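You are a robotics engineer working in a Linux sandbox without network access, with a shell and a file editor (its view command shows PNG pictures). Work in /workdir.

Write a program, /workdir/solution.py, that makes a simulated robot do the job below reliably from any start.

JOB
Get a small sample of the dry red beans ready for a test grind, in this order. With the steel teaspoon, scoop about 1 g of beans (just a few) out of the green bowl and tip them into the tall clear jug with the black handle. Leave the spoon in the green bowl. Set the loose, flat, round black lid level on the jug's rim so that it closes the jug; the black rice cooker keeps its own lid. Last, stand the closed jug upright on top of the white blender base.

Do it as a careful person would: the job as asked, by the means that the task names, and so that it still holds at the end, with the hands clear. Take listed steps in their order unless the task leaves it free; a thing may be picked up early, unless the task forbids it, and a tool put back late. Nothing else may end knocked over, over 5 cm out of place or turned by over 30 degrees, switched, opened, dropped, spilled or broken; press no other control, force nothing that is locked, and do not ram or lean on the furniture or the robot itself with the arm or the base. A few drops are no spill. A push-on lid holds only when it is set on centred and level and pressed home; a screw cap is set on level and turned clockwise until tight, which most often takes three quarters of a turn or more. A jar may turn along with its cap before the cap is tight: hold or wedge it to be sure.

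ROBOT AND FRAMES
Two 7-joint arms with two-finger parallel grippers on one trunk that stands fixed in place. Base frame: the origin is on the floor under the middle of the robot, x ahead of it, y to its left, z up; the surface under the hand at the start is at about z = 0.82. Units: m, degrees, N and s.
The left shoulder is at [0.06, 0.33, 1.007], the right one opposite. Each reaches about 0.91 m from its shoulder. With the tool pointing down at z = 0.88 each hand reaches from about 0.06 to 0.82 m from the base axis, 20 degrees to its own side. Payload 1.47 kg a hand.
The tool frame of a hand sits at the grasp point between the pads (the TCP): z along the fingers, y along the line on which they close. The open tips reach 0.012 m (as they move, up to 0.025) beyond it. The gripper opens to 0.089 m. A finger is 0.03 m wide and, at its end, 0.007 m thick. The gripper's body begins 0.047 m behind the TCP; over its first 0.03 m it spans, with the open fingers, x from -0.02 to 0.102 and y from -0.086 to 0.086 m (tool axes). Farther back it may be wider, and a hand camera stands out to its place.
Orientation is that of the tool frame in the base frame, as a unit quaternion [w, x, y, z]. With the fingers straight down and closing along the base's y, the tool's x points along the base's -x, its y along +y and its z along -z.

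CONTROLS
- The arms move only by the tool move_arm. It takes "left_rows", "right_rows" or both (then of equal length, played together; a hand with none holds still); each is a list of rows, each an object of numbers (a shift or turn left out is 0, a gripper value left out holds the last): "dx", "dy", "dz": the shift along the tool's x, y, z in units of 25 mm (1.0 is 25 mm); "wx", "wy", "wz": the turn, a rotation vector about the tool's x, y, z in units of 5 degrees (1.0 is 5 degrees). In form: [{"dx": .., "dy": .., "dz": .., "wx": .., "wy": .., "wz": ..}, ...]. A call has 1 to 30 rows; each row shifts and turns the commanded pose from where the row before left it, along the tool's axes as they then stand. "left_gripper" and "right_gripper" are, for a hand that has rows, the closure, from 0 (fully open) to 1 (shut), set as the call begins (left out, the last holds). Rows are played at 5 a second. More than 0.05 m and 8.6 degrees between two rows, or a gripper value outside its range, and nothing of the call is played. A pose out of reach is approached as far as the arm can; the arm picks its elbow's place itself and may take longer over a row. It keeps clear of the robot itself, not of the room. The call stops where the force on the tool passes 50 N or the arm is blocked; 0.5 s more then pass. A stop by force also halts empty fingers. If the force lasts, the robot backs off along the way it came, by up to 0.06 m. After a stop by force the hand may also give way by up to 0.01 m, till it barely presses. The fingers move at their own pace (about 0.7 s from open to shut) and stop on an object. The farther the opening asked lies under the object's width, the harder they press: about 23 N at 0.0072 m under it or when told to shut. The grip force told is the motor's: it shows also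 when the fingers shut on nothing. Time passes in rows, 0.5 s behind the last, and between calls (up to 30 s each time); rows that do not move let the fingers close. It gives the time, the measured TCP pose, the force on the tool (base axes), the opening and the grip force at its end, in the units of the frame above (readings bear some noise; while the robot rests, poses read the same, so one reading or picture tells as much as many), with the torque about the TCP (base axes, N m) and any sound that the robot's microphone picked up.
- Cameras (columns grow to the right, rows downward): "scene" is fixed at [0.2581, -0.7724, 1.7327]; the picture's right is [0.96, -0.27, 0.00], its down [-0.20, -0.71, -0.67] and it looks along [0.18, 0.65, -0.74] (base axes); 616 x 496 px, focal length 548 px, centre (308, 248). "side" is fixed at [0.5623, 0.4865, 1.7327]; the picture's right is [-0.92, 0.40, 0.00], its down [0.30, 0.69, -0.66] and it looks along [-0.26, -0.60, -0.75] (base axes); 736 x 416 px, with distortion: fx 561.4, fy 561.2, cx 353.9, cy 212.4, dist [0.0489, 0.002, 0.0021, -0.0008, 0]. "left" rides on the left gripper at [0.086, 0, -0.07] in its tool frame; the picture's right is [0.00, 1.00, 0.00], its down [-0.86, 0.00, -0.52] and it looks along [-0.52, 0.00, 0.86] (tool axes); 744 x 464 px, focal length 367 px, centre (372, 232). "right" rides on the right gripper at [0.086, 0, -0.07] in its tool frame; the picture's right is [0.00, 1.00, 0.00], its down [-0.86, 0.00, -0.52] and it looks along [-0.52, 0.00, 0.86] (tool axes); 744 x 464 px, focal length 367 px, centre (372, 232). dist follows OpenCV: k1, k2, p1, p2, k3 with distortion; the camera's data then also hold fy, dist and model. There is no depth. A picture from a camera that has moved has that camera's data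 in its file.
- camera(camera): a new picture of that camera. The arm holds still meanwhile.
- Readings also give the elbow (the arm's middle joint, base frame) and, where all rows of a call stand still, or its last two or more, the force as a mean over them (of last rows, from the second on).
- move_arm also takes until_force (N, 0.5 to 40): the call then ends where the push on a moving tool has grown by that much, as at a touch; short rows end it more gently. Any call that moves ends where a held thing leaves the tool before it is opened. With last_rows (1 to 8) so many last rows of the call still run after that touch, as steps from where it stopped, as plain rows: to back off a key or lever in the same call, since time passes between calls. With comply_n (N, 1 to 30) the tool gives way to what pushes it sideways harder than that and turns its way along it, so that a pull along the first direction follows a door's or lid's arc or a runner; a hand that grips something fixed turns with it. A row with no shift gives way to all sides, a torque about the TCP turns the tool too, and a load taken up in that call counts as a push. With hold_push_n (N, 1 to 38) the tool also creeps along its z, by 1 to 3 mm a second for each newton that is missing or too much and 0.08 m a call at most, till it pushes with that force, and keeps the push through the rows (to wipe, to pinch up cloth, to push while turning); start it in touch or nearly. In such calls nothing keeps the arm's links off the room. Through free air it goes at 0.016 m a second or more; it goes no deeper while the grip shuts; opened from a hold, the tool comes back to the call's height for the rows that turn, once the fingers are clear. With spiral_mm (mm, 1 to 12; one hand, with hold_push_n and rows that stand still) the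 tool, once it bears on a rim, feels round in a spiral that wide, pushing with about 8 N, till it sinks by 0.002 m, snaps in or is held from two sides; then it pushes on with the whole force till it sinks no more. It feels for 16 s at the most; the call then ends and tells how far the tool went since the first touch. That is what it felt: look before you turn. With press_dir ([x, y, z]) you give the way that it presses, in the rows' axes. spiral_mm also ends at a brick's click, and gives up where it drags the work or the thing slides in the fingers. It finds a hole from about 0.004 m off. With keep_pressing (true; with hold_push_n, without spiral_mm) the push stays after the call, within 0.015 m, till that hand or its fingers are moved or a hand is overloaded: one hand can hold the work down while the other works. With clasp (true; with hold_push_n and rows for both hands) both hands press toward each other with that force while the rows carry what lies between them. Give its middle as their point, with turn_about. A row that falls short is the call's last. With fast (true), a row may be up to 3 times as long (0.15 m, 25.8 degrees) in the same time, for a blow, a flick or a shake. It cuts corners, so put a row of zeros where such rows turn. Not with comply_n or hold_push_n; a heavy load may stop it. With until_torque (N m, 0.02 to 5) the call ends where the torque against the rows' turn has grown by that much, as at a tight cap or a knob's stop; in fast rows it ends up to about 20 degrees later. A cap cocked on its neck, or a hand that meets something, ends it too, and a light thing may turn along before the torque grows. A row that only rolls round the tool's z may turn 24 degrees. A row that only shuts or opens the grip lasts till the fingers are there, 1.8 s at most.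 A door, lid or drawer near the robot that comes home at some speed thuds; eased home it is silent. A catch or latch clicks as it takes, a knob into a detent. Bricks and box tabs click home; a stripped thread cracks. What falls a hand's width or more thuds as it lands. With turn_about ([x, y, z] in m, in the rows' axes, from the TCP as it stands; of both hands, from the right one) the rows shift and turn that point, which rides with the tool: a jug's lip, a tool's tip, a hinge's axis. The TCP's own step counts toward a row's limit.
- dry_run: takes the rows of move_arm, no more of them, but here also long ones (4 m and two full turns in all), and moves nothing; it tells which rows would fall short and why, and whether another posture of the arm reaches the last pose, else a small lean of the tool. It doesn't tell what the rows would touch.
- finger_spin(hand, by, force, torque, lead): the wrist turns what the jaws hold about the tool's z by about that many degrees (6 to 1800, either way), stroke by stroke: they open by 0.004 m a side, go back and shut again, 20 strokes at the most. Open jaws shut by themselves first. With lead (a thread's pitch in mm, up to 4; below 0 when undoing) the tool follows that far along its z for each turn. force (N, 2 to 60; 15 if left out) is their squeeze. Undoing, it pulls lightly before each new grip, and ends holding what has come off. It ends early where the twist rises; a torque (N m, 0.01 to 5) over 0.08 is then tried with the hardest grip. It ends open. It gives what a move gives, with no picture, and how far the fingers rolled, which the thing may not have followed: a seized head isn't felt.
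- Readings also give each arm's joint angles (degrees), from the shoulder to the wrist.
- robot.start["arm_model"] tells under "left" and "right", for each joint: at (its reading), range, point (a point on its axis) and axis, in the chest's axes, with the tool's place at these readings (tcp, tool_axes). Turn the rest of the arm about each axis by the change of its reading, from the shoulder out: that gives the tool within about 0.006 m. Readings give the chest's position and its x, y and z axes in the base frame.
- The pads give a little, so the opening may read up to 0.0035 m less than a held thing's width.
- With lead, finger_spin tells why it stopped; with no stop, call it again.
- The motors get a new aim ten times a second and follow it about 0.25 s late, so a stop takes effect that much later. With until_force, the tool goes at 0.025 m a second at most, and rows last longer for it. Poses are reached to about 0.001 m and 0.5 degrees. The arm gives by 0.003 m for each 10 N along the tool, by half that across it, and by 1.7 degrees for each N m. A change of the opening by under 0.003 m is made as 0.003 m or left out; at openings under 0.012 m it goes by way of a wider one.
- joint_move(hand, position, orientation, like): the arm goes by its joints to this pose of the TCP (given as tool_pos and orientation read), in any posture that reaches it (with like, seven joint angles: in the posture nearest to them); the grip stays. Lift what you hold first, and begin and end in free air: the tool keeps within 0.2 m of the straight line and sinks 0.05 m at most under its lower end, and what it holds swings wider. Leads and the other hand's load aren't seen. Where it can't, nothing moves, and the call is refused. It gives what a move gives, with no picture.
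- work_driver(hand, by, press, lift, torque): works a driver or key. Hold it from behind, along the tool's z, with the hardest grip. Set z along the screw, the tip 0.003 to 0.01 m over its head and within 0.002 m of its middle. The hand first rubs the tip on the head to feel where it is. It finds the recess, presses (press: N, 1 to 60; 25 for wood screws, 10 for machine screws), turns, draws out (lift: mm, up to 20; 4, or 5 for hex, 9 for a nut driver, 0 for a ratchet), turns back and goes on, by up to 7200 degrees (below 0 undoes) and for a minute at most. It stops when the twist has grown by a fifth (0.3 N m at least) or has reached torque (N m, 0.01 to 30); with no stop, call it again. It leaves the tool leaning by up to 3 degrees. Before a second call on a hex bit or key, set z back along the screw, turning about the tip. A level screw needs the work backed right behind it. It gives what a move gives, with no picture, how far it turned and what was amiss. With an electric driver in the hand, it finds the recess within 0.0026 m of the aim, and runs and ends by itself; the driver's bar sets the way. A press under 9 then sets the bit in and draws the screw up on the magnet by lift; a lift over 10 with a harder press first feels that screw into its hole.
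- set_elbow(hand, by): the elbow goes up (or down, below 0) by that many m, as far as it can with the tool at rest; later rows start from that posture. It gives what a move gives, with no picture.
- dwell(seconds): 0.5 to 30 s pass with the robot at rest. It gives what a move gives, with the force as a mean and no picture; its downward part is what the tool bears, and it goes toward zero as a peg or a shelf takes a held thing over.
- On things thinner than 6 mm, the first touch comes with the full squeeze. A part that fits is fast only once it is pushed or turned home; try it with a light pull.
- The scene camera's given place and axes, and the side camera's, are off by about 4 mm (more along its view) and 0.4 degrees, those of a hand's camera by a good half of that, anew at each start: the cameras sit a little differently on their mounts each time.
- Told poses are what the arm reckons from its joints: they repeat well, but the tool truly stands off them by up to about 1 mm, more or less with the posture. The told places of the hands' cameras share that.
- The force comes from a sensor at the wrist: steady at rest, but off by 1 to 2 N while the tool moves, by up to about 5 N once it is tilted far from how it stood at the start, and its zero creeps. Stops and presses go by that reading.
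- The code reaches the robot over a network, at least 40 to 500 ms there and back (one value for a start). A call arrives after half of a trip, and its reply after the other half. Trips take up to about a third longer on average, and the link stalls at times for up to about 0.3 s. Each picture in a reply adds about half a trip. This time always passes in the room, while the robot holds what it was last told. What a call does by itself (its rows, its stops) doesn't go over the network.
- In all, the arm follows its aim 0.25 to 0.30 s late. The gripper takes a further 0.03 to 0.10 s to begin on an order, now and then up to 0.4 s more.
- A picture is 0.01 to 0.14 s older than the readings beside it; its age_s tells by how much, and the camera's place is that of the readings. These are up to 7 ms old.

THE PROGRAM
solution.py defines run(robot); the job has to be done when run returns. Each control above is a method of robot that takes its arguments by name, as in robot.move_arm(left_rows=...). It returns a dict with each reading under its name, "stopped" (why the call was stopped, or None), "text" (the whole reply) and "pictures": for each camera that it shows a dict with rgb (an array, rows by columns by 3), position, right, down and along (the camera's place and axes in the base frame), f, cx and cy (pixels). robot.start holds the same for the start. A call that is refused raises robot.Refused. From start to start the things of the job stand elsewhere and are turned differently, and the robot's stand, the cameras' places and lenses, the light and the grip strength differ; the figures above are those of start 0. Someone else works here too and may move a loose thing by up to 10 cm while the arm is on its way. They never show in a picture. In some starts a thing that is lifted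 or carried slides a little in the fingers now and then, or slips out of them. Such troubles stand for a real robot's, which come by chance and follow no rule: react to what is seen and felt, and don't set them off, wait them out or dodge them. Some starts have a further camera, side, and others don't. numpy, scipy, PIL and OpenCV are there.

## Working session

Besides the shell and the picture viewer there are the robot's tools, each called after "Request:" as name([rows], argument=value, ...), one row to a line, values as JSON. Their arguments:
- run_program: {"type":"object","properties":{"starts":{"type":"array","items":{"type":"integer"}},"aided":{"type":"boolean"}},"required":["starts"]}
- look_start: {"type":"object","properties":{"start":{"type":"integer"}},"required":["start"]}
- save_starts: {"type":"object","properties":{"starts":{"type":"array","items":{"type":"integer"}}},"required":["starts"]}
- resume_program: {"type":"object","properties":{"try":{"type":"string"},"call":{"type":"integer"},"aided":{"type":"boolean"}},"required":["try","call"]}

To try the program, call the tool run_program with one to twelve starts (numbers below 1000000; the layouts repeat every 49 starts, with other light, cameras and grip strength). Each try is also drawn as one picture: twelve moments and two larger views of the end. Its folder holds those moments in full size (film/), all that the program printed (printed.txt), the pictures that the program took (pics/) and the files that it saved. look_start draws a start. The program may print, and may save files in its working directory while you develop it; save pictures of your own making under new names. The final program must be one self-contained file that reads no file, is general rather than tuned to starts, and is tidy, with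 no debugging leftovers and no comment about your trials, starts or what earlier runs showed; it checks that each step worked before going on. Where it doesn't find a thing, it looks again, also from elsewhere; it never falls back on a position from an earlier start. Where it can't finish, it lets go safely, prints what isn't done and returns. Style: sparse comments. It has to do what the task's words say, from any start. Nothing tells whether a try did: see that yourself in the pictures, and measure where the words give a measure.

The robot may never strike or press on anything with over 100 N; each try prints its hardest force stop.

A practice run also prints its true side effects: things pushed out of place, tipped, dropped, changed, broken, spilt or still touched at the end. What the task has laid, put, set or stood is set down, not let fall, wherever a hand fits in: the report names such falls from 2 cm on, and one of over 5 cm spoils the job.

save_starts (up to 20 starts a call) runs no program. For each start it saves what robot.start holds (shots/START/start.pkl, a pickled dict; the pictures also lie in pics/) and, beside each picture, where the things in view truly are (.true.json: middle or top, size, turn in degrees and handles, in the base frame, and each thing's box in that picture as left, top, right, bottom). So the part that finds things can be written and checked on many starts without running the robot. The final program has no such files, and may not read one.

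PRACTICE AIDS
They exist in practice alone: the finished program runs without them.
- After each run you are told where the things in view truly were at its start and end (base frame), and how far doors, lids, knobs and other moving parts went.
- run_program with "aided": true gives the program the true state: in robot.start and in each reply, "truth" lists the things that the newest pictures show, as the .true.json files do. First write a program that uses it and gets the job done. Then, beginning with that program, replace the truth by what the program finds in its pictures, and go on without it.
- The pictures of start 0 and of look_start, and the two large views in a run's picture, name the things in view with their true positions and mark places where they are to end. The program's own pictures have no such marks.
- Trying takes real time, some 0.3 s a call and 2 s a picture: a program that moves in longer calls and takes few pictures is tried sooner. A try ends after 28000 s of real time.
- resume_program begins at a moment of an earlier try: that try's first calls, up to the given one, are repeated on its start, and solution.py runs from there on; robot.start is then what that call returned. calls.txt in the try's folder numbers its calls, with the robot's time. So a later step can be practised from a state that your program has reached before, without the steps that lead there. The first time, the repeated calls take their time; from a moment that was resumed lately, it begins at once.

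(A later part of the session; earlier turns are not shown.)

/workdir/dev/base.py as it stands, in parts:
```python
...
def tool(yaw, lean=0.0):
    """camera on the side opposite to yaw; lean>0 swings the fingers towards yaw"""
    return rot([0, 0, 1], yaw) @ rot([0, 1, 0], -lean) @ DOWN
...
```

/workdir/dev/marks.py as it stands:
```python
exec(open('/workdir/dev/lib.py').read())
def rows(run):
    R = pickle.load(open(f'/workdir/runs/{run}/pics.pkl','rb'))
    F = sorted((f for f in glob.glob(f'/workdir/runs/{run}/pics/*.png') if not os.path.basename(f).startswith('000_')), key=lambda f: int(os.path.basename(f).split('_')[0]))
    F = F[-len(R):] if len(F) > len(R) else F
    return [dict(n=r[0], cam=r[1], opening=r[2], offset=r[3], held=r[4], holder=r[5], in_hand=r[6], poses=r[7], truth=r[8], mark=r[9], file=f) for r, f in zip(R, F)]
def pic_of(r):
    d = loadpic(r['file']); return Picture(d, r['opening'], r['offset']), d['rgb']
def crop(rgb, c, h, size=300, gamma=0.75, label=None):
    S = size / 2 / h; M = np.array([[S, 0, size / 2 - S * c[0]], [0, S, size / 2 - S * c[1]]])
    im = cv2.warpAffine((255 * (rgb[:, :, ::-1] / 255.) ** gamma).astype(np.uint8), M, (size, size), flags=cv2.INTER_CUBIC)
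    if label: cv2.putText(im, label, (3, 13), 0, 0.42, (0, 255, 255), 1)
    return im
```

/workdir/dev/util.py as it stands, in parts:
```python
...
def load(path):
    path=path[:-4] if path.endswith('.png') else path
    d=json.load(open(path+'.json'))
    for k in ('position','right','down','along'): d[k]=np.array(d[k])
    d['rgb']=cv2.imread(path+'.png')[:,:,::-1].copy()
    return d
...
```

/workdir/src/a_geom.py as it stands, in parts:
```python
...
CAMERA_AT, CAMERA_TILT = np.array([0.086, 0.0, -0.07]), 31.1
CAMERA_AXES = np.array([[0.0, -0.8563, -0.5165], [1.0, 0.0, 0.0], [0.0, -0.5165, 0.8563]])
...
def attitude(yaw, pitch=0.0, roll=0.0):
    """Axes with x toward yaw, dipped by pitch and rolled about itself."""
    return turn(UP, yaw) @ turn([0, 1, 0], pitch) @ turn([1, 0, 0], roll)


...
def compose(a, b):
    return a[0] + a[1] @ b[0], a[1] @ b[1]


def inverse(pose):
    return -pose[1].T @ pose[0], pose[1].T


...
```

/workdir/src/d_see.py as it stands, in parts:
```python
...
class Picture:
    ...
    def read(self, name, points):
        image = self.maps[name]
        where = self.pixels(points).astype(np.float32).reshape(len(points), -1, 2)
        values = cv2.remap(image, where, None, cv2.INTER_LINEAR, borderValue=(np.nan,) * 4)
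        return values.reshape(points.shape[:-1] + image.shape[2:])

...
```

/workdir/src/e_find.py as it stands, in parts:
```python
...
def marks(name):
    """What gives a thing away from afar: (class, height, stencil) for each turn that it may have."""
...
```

```bash
cd /workdir && cat > tmp/t9.py <<'E'
exec(open('/workdir/dev/marks.py').read())
def pit(r): return Rotation.from_matrix(r).as_euler('ZYX',degrees=True)
for run in sys.argv[1:]:
  ih=None; R=[r for r in rows(run) if r['held']=='spoon' and r['cam']==r['holder']]; out=[]; last=None
  for r in R:
    d=json.load(open(r['file'][:-4]+'.json')); ax=np.array([d['right'],d['down'],d['along']]).T; tool=ax@CAMERA_AXES.T; T=np.array(d['position'])-tool@CAMERA_AT,tool
    if ih is None or r['n']-last>25:
        w=compose(T,r['in_hand']); ih=compose(inverse(T),(w[0],attitude(pit(w[1])[0]))); out.append('\n NEW')
    last=r['n']
    nom=compose(T,ih); t=r['truth'].get('teaspoon',{})
    y,pp,ro=pit(nom[1])
    if not t: continue
    c=nom[1].T@(np.array(t['centre'])-nom[0])-[0,0,0.007]
    out.append(f"{r['n']}{'s' if pp>25 else 'L'}:{c[0]*1000:.0f},{c[2]*1000:.0f}"+(f",{t['tilt']-pp:.0f}°" if pp>25 else ''))
  print(run,*out)
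E
python3 tmp/t9.py 017_start8 017_start7 017_start4 | cut -c1-1300
```

```text
017_start8 
 NEW 22L:0,0 24s:-0,-1,-0° 27s:-0,-1,0° 30s:-0,-0,0° 36L:-0,1 38L:-0,1 40L:-1,1 44L:-0,0 46L:-0,0 47L:-0,0 54L:-0,0 56L:-0,0 58s:-3,-1,3° 61s:-7,-1,4° 64s:-7,-1,4° 70L:-8,-0 72L:-8,-0 74L:-12,-0 78L:-17,-0 80L:-17,-0 81L:-17,-0 88L:-17,-0 90L:-17,-0 92s:-18,-0,13° 95s:-18,-1,13° 98s:-18,-1,12° 104L:-18,5 106L:-18,5 108L:-19,5 112L:-19,5 114L:-19,5 115L:-19,5 122L:-18,5 124L:-18,5 126L:-18,5 129L:-18,5 132L:-18,5 138L:-18,5 140L:-19,5 142L:-19,5 144L:-19,5 151L:-22,7 154L:-22,7 157L:-22,7 163L:-23,7 165L:-23,7 167L:-23,8 174L:-22,7 177L:-22,7 180L:-22,7 186L:-22,7 188L:-22,7 190L:-23,8 197L:-23,7 200L:-23,8 203L:-23,7 209L:-23,8 211L:-23,8 214L:-23,7 218L:-23,7 221L:-23,8 224L:-23,7 230L:-24,8 232L:-24,8 235L:-23,7 239L:-23,8 242L:-23,8 245L:-23,8 251L:-23,8 253L:-23,8 255L:-24,9 259L:-24,10 261L:-24,10 262L:-24,10 269L:-24,9 271L:-24,9 273L:-24,8 276L:-23,9 279L:-24,9 282L:-23,9
017_start7 
 NEW 24L:-1,-0 27s:0,1,9° 30s:-1,1,10° 33s:0,1,10° 39L:-0,1 41L:0,1 45s:0,1,9° 48s:-1,1,9° 51s:0,1,9° 57L:-4,2 59L:-4,2 62s:-2,3,10° 65s:-2,2,11° 68s:-2,2,11° 74L:-3,3 76L:-3,3 78L:-3,3 83L:-3,2 85L:-3,2 86L:-3,2 93L:-3,3 95L:-3,3 98s:-3,2,13° 101s:-3,3,13° 104s:-3,3,13° 110L:-3,2 112L:-3,2 114L:-3,3 119L:-4,2 121L:-4,2 123L:-4,2 124L:-4,2 131L:-4,3 133L:-4,3 135s:-4,3,12° 138s:-4,3,12° 141s:-4,3,12° 147L:-4,3 149L:-4,3 151L:-4,3 156L:-4,3 158L:-4,3 159L:-4,3 166L:-4,3 168L:-4,3 170L:-4,3 173s:-4,3,15° 176s:-3,3,14° 179s:-3,3,14°
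017_start4 
 NEW 24L:-0,-0 26L:0,0 
 NEW 79L:-0,-0 81L:1,0 
 NEW 113L:-0,-1 116s:-1,-0,1° 119s:-1,-0,1° 122s:-1,-0,2° 128L:-1,0 130L:-1,0 132L:-4,-1 136L:-5,-1 138L:-5,-1 139L:-5,-1 146L:-5,0 148L:-5,0 150s:-4,-0,4° 153s:-4,-0,4° 156s:-4,-1,4° 162L:-9,-1 164L:-9,-1 167s:-13,-0,7° 170s:-13,-1,8° 173s:-13,-1,7° 179L:-14,0 181L:-14,0 185L:-18,-1 189L:-19,-1 192L:-19,-1 195L:-19,-1 201L:-18,-1 203L:-18,-1 206L:-18,-1 210L:-18,-0 213L:-18,0 216L:-19,-1 222L:-19,-1 224L:-19,-1 227L:-19,-1 231L:-18,-0 234L:-19,-0 237L:-19,0 243L:-19,-1 245L:-19,-1 248L:-19,-0 252L:-18,-1 255L:-19,-0 258L:-18,-1 264L:-20,-0 266L:-20,-0 269L:-21,-0 273L:-20,-1 276L:-21,-1 279L:-21,-1 285L:-21,4 287L:-21,4 290L:-24,6 293L:-24,5 296L:-24,5 302L:-25,5 304L:-25,5 306L:-25,4 310L:-25,5 312L:-25,5 313L:-25,5 320L:-25,5 322L:-25,5 324L:-25,5 327L:-24,5 330L:-24,6 336L:-25,5 338L:-25,5 340L:-24,5 344L:-25,5 346L:-25,5 347L:-25,5
```

```bash
cd /workdir && ls && wc -l src/*.py && cat tmp/j1.txt | tail -60
```

```text
__pycache__
build.sh
dev
pics
runs
shots
solution.py
src
start0
tmp
  131 src/a_geom.py
  240 src/b_plan.py
  262 src/d_see.py
  175 src/e_find.py
  189 src/f_rig.py
  722 src/g_job.py
 1719 total
0 ok cpu10
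1 ok cpu12 take(L,180,0,0)0.08 put(179.9999999606878,)0.18
2 ok cpu11
3 ok cpu15
4 ok cpu7 reac(L,15,0,0.002,180)0.65
5 ok cpu9 reac(L,35,35,0.002,180)0.41 put(0.2775,0.05,-90)0.05
6 FAIL [mount_jug: no clear way to put the jug on the base][mount_jug: no clear way to put the jug on the base] cpu10
7 ok cpu9 reac(L,15,0,0.002,180)0.65
8 [fetch_beans: no clear way to put the spoon down] cpu8 reac(L,15,0,-0.025,0)-0.02
9 ok cpu7
10 ok cpu11 reac(L,15,0,-0.025,0)0.45
11 ok cpu16 scoo(30,(0,35,85))0.06 scoo(-30,(-30,35,85))0.22
12 ok cpu10
13 ok cpu6
14 ok cpu25
15 ok cpu7 reac(L,15,0,0.002,180)0.64
16 ok cpu19
17 ok cpu10 scoo(60,(60,72,0))0.18
18 FAIL [fetch_beans: no clear way to reach the spoon][fetch_beans: no clear way to reach the spoon] cpu0
19 FAIL [fetch_beans: no clear way to reach the spoon][fetch_beans: no clear way to reach the spoon] cpu0
20 FAIL [close_jug: no clear way to take the lid][close_jug: no clear way to take the lid] cpu10
21 ok cpu6 take(L,12,0)0.21
22 ok cpu7
23 ok cpu22 reac(L,25,25,-0.025,0)0.6
24 ok cpu25
25 ok cpu16
26 FAIL [fetch_beans: no clear way to reach the spoon][fetch_beans: no clear way to reach the spoon] cpu0
27 ok cpu12
28 FAIL [close_jug: no clear way to take the lid][close_jug: no clear way to take the lid] cpu14 scoo(30,(0,35,85))0.08 scoo(30,(0,35,85))-0.1
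29 FAIL [mount_jug: no clear way to put the jug on the base][mount_jug: no clear way to put the jug on the base] cpu13
30 ok cpu12
31 ok cpu6
32 ok cpu7
33 ok cpu7
34 ok cpu28 reac(L,0,0,0.002,180)0.58
35 ok cpu6 reac(L,15,0,-0.025,0)0.3
36 ok cpu11
37 ok cpu16 scoo(0,(0,35,-85))0.1 scoo(0,(0,35,-85))0.1 scoo(0,(0,35,-85))-0.2 scoo(0,(0,35,-85))-0.43
38 ok cpu10
39 ok cpu6
40 ok cpu24 scoo(-30,(-30,35,85))0.19 put(L,1,20,43,0.19,0)0.19
41 ok cpu7 reac(L,15,0,0.002,180)0.65
42 ok cpu6
43 ok cpu6
44 ok cpu7
45 ok cpu12 reac(L,0,0,-0.025,0)0.56
46 ok cpu8
47 ok cpu7
48 ok cpu8
```

```bash
cd /workdir && cat src/a_geom.py src/b_plan.py
```

```text
"""Spoon a few beans into the blender jug, close the jug and stand it on the blender base."""
import functools

import cv2
import numpy as np
from scipy import ndimage
from scipy.optimize import least_squares
from scipy.spatial.transform import Rotation

HANDS = ("left", "right")
UP = np.array([0.0, 0.0, 1.0])
TABLE = 0.82
CUPBOARD_DEPTH, CUPBOARD_UNDERSIDE = 0.32, 1.42
SAFE_HEIGHT = TABLE + 0.27
CAMERA_AT, CAMERA_TILT = np.array([0.086, 0.0, -0.07]), 31.1
CAMERA_AXES = np.array([[0.0, -0.8563, -0.5165], [1.0, 0.0, 0.0], [0.0, -0.5165, 0.8563]])

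# Sizes in m. Round things are rings of (radius, height); the spoon is (length, half width, height) as it lies.
BOWL_R, BOWL_H = 0.0695, 0.0607
BOWL_SHAPE = [(0.036, 0.0), (0.057, 0.02), (0.062, 0.03), (0.065, 0.04), (BOWL_R, BOWL_H)]
JUG_R, JUG_H = 0.069, 0.205
RIM, CONE, COLLAR = (0.0683, JUG_H), (0.029, 0.028), (0.05, 0.0)
HANDLE_R, HANDLE_BAR, HANDLE_GRIP = 0.108, 0.0081, np.array([0.108, 0.0, 0.133])
HANDLE_LINE = [(0.078, 0.182), (0.095, 0.18), (0.105, 0.173), (HANDLE_R, 0.162), (HANDLE_R, 0.105), (0.103, 0.093), (0.075, 0.079)]
JUG_POSTS = [(0, JUG_R, 0.1, JUG_H), (0, 0.06, 0, 0.1), (HANDLE_R, 0.009, 0.085, 0.188), (0.078, 0.01, 0.068, 0.191), (0.094, 0.01, 0.075, 0.191)]
LID_R, LID_H, KNOB_R, LID_SEAT = 0.0733, 0.039, 0.026, 0.193
LID_SHAPE = [(LID_R, 0.013), (LID_R, 0.0205), (KNOB_R, LID_H)]
BASE_R, BASE_H, DRIVE = 0.085, 0.150, (0.014, 0.15)
BASE_SHAPE = [(0.0843, 0.012), (0.082, 0.06), (0.065, 0.14), (0.055, BASE_H)]
SPOON_SHAPE = [(-0.069, 0.002, 0.004), (-0.065, 0.0045, 0.003), (-0.05, 0.0048, 0.002), (-0.02, 0.0036, 0.006), (0.018, 0.0021, 0.0115),
               (0.024, 0.0028, 0.0115), (0.028, 0.008, 0.0105), (0.035, 0.0128, 0.009), (0.044, 0.0145, 0.0085),
               (0.054, 0.013, 0.0085), (0.063, 0.009, 0.0085), (0.069, 0.003, 0.0085)]
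SPOON_TIP, SPOON_HOLLOW, SPOON_GRIP = np.array([[0.069, 0.0, 0.0075], [0.048, 0.0, 0.0085], [0.008, 0.0, 0.009]])
BEAN = np.array([0.012, 0.0066])
MUGS, MUG_R, MUG_H = ("yellow", "blue", "red"), 0.039, 0.095
MUG_HANDLE = [(0.048, 0.078), (0.068, 0.072), (0.073, 0.055), (0.066, 0.035), (0.048, 0.025)]
COOKER_R, COOKER_H = 0.12, 0.20
COOKER_SHAPE = [(COOKER_R, 0.015), (COOKER_R, 0.185)]


class Trouble(Exception):
    """A step did not work out."""


# ---------------------------------------------------------------- geometry

def unit(v):
    v = np.asarray(v, float)
    return v / np.linalg.norm(v)


def turn(axis, degrees):
    return Rotation.from_rotvec(unit(axis) * np.radians(degrees)).as_matrix()


def heading(degrees):
    a = np.radians(degrees)
    return np.stack([np.cos(a), np.sin(a), np.zeros_like(a)], -1)


def bearing(v):
    return float(np.degrees(np.arctan2(v[1], v[0])))


def wrap(degrees):
    return (degrees + 180) % 360 - 180


def at(xy, height):
    return np.array([xy[0], xy[1], TABLE + height])


def attitude(yaw, pitch=0.0, roll=0.0):
    """Axes with x toward yaw, dipped by pitch and rolled about itself."""
    return turn(UP, yaw) @ turn([0, 1, 0], pitch) @ turn([1, 0, 0], roll)


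def pointing(yaw, lean=0.0):
    """Fingers down, the camera on the side of yaw, the fingers swung by lean toward yaw."""
    return attitude(yaw, -lean) @ np.diag([1.0, -1.0, -1.0])


def viewpoint(eye, target):
    """The tool's pose that has its camera at the eye, looking at the target."""
    back = eye - target
    r = pointing(bearing(back), CAMERA_TILT - np.degrees(np.arctan2(np.hypot(*back[:2]), back[2])))
    return eye - r @ CAMERA_AT, r


def tilt(pose):
    return float(np.degrees(np.arccos(min(pose[1][2, 2], 1.0))))


def angle_between(a, b):
    return float(np.degrees(Rotation.from_matrix(a.T @ b).magnitude()))


def subdivide(poses, step, degrees):
    out = [poses[0]]
    for (p0, r0), (p1, r1) in zip(poses, poses[1:]):
        w = Rotation.from_matrix(r0.T @ r1).as_rotvec()
        n = int(max(np.linalg.norm(p1 - p0) / step, np.degrees(np.linalg.norm(w)) / degrees) - 1e-6) + 1
        out += [(p0 + t * (p1 - p0), r0 @ Rotation.from_rotvec(t * w).as_matrix()) for t in np.arange(1, n + 1) / n]
    return out


def finger_tip(opening):
    return 0.025 - 1.65 * opening ** 2


def compose(a, b):
    return a[0] + a[1] @ b[0], a[1] @ b[1]


def inverse(pose):
    return -pose[1].T @ pose[0], pose[1].T


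def moved_balls(pose, balls):
    balls = np.asarray(balls)
    return np.c_[pose[0] + balls[:, :3] @ pose[1].T, balls[:, 3]]


def raised(pose, height):
    return pose[0] + height * UP, pose[1]


def backed(pose, distance):
    return pose[0] - distance * pose[1][:, 2], pose[1]


# ---------------------------------------------------------------- arm model and collisions

class Chain:
    """Kinematics of one arm, for many postures at once."""

    def __init__(self, model, chest):
        self.zero = np.radians(model["at"])
        self.low, self.high = np.radians(model["range"]).T
        self.low[5] = 0.0  # a wrist bent back brings the camera near the forearm
        self.points = np.array(model["point"]) + chest
        self.axes = np.array([unit(a) for a in model["axis"]])
        self.cross = np.array([np.cross(np.eye(3), a) for a in self.axes])
        self.tcp = np.array(model["tcp"]) + chest
        self.tool = Rotation.from_matrix(np.array(model["tool_axes"]).T).as_matrix()

    def forward(self, q):
        n = len(q)
        rot, shift = np.tile(np.eye(3), (n, 1, 1)), np.zeros((n, 3))
        points, axes = np.empty((n, 7, 3)), np.empty((n, 7, 3))
        for i, k in enumerate(self.cross):
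            points[:, i], axes[:, i] = rot @ self.points[i] + shift, rot @ self.axes[i]
            a = (q[:, i] - self.zero[i])[:, None, None]
            rot = rot @ (np.eye(3) + np.sin(a) * k + (1 - np.cos(a)) * (k @ k))
            shift = points[:, i] - rot @ self.points[i]
        return rot @ self.tcp + shift, rot @ self.tool, points, axes

    def solve(self, q, pose, steps):
        """Least-motion steps toward a pose, as the arm itself takes them."""
        for _ in range(steps):
            tcp, rot, points, axes = self.forward(q)
            miss = np.c_[pose[0] - tcp, 0.3 * Rotation.from_matrix(pose[1] @ rot.transpose(0, 2, 1)).as_rotvec()]
            jac = np.concatenate([np.cross(axes, tcp[:, None] - points), 0.3 * axes], 2)
            dq = (jac @ np.linalg.solve(jac.transpose(0, 2, 1) @ jac + 1e-5 * np.eye(6), miss[..., None]))[..., 0]
            q = np.clip(q + dq / np.maximum(1, np.abs(dq).max(1, keepdims=True) / 0.4), self.low, self.high)
        return q, np.linalg.norm(miss, axis=1)

    def balls(self, q):
        """Balls round the links (4 of the upper arm, 3 of the elbow, 8 of forearm and wrist), and the tool's pose."""
        tcp, rot, points, axes = self.forward(q)
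        shoulder, upper, elbow, wrist = points[:, 0], points[:, 2], points[:, 3], points[:, 4]
        fore = wrist + axes[:, 4] * np.sum((elbow - wrist) * axes[:, 4], 1, keepdims=True)
        centres = [shoulder + t * (upper - shoulder) for t in (0.0, 0.3, 0.6, 0.9)]
        centres += [elbow + 0.04 * axes[:, 3], elbow - 0.04 * axes[:, 3], fore]
        centres += [fore + t * (wrist - fore) for t in (0.25, 0.5, 0.75, 1.0)]
        centres += [wrist + 0.055 * axes[:, 5], wrist - 0.055 * axes[:, 5]]
        centres += [tcp - d * rot[:, :, 2] for d in (0.255, 0.21)]
        radii = [0.085, 0.075, 0.06, 0.055, 0.06, 0.06, 0.06, 0.055, 0.06, 0.07, 0.05, 0.042, 0.042, 0.045, 0.043]
        return np.stack(centres, 1), np.array(radii), tcp, rot


def hand_balls(opening):
    """Rows of x, y, z, radius in the tool frame; the first FINGER_BALLS are the fingers."""
    tip = 0.016 - 1.4 * opening ** 2
    sides = (-1, 1)
    balls = [(x, s * (opening / 2 + 0.006), tip - d, 0.008) for s in sides for x in (-0.008, 0.008) for d in (0, 0.016, 0.032)]
    for s in sides:
        balls += [(0, s * (0.02 + 0.5 * opening), -0.03 - 0.2 * opening, 0.015),
                  (0, s * (0.04 + 0.39 * opening), -0.047 - 0.25 * opening, 0.015),
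                  (0.012, s * 0.04, -0.061, 0.014), (-0.012, s * 0.04, -0.061, 0.014),
                  (0, s * 0.025, -0.075, 0.029), (0, s * 0.022, -0.105, 0.033), (0, s * 0.013, -0.135, 0.038)]
    balls += [(0, 0, -0.074, 0.029), (-0.042, 0, -0.103, 0.026), (0.094, 0, -0.085, 0.022),
              (0.066, 0, -0.106, 0.011), (0.048, 0, -0.12, 0.012), (0, 0, -0.168, 0.052)]
    return np.array(balls)


FINGER_BALLS = 12
AMPLE = 0.7


def post_gap(centres, radii, posts):
    """Least distance from each set of balls to upright cylinders."""
    if not len(posts):
        return np.ones(centres.shape[:-2])
    posts = np.asarray(posts, np.float32)
    c = centres[..., None, :].astype(np.float32)
    out = np.hypot(c[..., 0] - posts[:, 0], c[..., 1] - posts[:, 1]) - posts[:, 2]
    over = np.maximum(c[..., 2] - posts[:, 4], posts[:, 3] - c[..., 2])
    gap = np.hypot(np.maximum(out, 0), np.maximum(over, 0)) + np.minimum(np.maximum(out, over), 0)
    return (gap.min(-1) - radii).min(-1)


def cupboard_gap(centres, radii, wall):
    ahead, under = wall - CUPBOARD_DEPTH - centres[..., 0], CUPBOARD_UNDERSIDE - centres[..., 2]
    gap = np.hypot(np.maximum(ahead, 0), np.maximum(under, 0)) + np.minimum(np.maximum(ahead, under), 0)
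    return (gap - radii).min(-1)


def ball_gap(a, ra, b, rb):
    square = np.sum(a * a, -1)[..., :, None] + np.sum(b * b, -1)[..., None, :] - 2 * a @ np.swapaxes(b, -1, -2)
    return (np.sqrt(np.maximum(square, 0)) - ra[:, None] - rb).min((-1, -2))


def placed(balls, tcp, rot):
    return tcp[:, None] + balls[:, :3] @ rot.transpose(0, 2, 1)


class Planner:
    """Judges and finds postures and ways for one arm. Scores are margins: 1 is ample, under 0 a collision."""

    STAND = [[0.06, 0.33, 0.065, 0.7, 1.0], [0.06, -0.33, 0.065, 0.7, 1.0], [-0.02, 0.0, 0.035, 0.7, 2.0]]

    def __init__(self, chain, counter, other, opening, load, touch):
        self.chain, self.other, self.wall = chain, (other[:, :3], other[:, 3]), counter.wall
        things = counter.posts()
        self.posts = [p for posts in things.values() for p in posts]
        self.untouched = [p for name, posts in things.items() if name not in touch for p in posts]
        self.hand = hand_balls(opening)
        self.tips = np.r_[self.hand[:FINGER_BALLS], load]
        self.hand = self.hand[FINGER_BALLS:]
        self.on_table = "table" in touch

    def hand_gap(self, tcp, rot):
        body, tips = placed(self.hand, tcp, rot), placed(self.tips, tcp, rot)
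        gaps = [post_gap(body, self.hand[:, 3], self.posts), post_gap(tips, self.tips[:, 3], self.untouched),
                (body[..., 2] - self.hand[:, 3]).min(-1) - TABLE]
        if not self.on_table:
            gaps.append((tips[..., 2] - self.tips[:, 3]).min(-1) - TABLE)
        return np.min(gaps, 0)

    def hand_clearance(self, poses):
        poses = subdivide(poses, 0.015, 6)
        return float(self.hand_gap(np.array([p for p, _ in poses]), np.array([r for _, r in poses])).min())

    def arm_score(self, q):
        centres, radii, tcp, rot = self.chain.balls(q)
        coarse = np.r_[self.hand[[-1, -4, -5, -6]], [[0, 0, -0.09, 0.06], [0, 0, -0.04, 0.06]], self.tips[::3]]
        unladen = len(radii) + 6 + FINGER_BALLS // 3
        hand = placed(coarse, tcp, rot)
        far, far_r = np.concatenate([centres[:, 8:], hand], 1), np.r_[radii[8:], coarse[:, 3]]
        every, every_r = np.concatenate([centres, hand], 1), np.r_[radii, coarse[:, 3]]
        room = np.min([post_gap(centres[:, 2:], radii[2:], self.posts), cupboard_gap(every, every_r, self.wall),
                       (self.wall - 0.02 - every[..., 0] - every_r)[:, :unladen].min(-1),
                       (centres[:, 4:10, 2] - radii[4:10]).min(-1) - 0.96,
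                       (centres[:, 10:, 2] - radii[10:]).min(-1) - TABLE - 0.02], 0)
        robot = np.min([post_gap(far, far_r, self.STAND), post_gap(centres[:, 2:8], radii[2:8], self.STAND[2:]),
                        ball_gap(far, far_r, centres[:, :3], radii[:3]) + 0.01,
                        ball_gap(hand, coarse[:, 3], centres[:, 3:9], radii[3:9]) + 0.01,
                        ball_gap(every, every_r, *self.other) - 0.02], 0)
        limits = np.degrees(np.minimum(q - self.chain.low, self.chain.high - q)).min(1)
        return np.min([room / 0.04, robot / 0.04, (limits - 4) / 16], 0)

    def follow(self, q, poses):
        """Postures after following poses by rows, and the worst score on the way."""
        worst = np.minimum(self.arm_score(q), 1.0)
        q = q.copy()
        for pose in subdivide(poses, 0.04, 9)[1:]:
            live = np.flatnonzero(worst > -1)
            if not len(live):
                break
            after, miss = self.chain.solve(q[live], pose, 4)
            jerk = np.degrees(np.abs(after - q[live])).max(1)
            worst[live] = np.min([worst[live], self.arm_score(after), (32 - jerk) / 12, 1.1 - miss / 0.001], 0)
            q[live] = after
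        return q, worst

    def postures(self, pose, now, count=60):
        rng = np.random.default_rng(0)
        seeds = rng.uniform([-30, -60, -60, 30, -120, -20, -170], [120, 60, 60, 150, 120, 160, 170], (count, 7))
        q, miss = self.chain.solve(np.r_[[now], np.radians(seeds)], pose, 24)
        q = q[miss < 5e-4]
        return q[self.arm_score(q) > 0] if len(q) else q

    def line_score(self, a, b, samples=16):
        """Score of straight joint moves from postures a to postures b."""
        a, b = np.broadcast_arrays(np.atleast_2d(a), np.atleast_2d(b))
        t = np.linspace(0, 1, samples)[:, None]
        q = (a[:, None] + t * (b - a)[:, None]).reshape(-1, 7)
        tcp, rot = self.chain.forward(q)[:2]
        score = np.minimum(self.arm_score(q), self.hand_gap(tcp, rot) / 0.04).reshape(-1, samples)
        # an end that is already tight may be left or reached, as long as the way only gets freer
        allowed = np.minimum(score[:, :1] + 3 * t.T, score[:, -1:] + 3 * (1 - t.T))
        score = np.where(score >= allowed - 0.02, np.maximum(score, 0.6), score)
        tcp = tcp.reshape(-1, samples, 3)
        stray = np.linalg.norm(tcp - tcp[:, :1] - t * (tcp[:, -1:] - tcp[:, :1]), axis=2).max(1)
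        sag = np.minimum(tcp[:, 0, 2], tcp[:, -1, 2]) - tcp[..., 2].min(1)
        return np.min([score.min(1), 0.5 + (0.17 - stray) / 0.02, 0.5 + (0.035 - sag) / 0.01], 0)

    def route(self, start, goal, refused):
        """Postures to pass on the way to goal, not beginning with one that was refused; or None."""
        fresh = lambda q: all(np.abs(q - old).max() > 0.3 for old in refused)
        if fresh(goal) and self.line_score(start, goal, 40)[0] >= 0.5:
            return [goal]
        rng = np.random.default_rng(len(refused))
        length = lambda a, b: np.abs(a - b).max(-1) + 0.3 * np.abs(a - b).mean(-1)
        for spread in (0.25, 0.5, 0.8):
            via = start + rng.uniform(0.1, 0.9, (400, 1)) * (goal - start) + rng.normal(0, spread, (400, 7))
            via = np.clip(via, self.chain.low, self.chain.high)
            tcp, rot = self.chain.forward(via)[:2]
            via = via[(self.arm_score(via) > 0.7) & (self.hand_gap(tcp, rot) > 0.05) & (tcp[:, 2] < 1.45)][:120]
            if not len(via):
                continue
            first, last = via[self.line_score(start, via) >= 0.5], via[self.line_score(via, goal) >= 0.5]
            first = list(filter(fresh, first))
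            ways = [[v] for v in first if (v == last).all(1).any()]
            ways += [[a, b] for a in first[:15] for b in last[:15]]
            ways.sort(key=lambda w: len(w) * 0.7 + sum(map(length, [start] + w, w + [goal])))
            for way in ways[:80]:
                if self.line_score([start] + way, way + [goal], 40).min() >= 0.45:
                    return way + [goal]
        return None


def follow_legs(legs, q):
    """The worst score of each posture over legs, which are pairs of a planner and poses."""
    worst = np.ones(len(q))
    for planner, poses in legs:
        live = worst > -1
        if live.any():
            q = q.copy()
            q[live], scores = planner.follow(q[live], poses)
            worst[live] = np.minimum(worst[live], scores)
    return worst


def best_posture(legs, now):
    """The posture at the first pose from which the legs are best followed, and its score."""
    room = min(planner.hand_clearance(poses) for planner, poses in legs) / 0.015
    q = legs[0][0].postures(legs[0][1][0], now) if room > 0 else []
    if not len(q):
        return None, -1.0
    worst = follow_legs(legs, q)
    best = np.argmax(np.minimum(worst, 0.8) - 0.06 * np.abs(q - now).max(1) - 0.05 * np.abs(q[:, 2]) + (worst > 0))
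    return q[best], min(room, float(worst[best]))


def best_of(options, rate, what, least=0.0):
    """From pairs of a penalty and an option, the option whose score less its penalty is highest."""
    best, best_score = None, -np.inf
    for penalty, option in sorted(options, key=lambda pair: pair[0]):
        if AMPLE - penalty <= best_score:
            break
        score = min(rate(*option), AMPLE)
        if score > least and score - penalty > best_score:
            best, best_score = option, score - penalty
    if best is None:
        raise Trouble(f"no clear way to {what}")
    SAY('   best', what, best, round(best_score, 2))  #DEV
    return best
```

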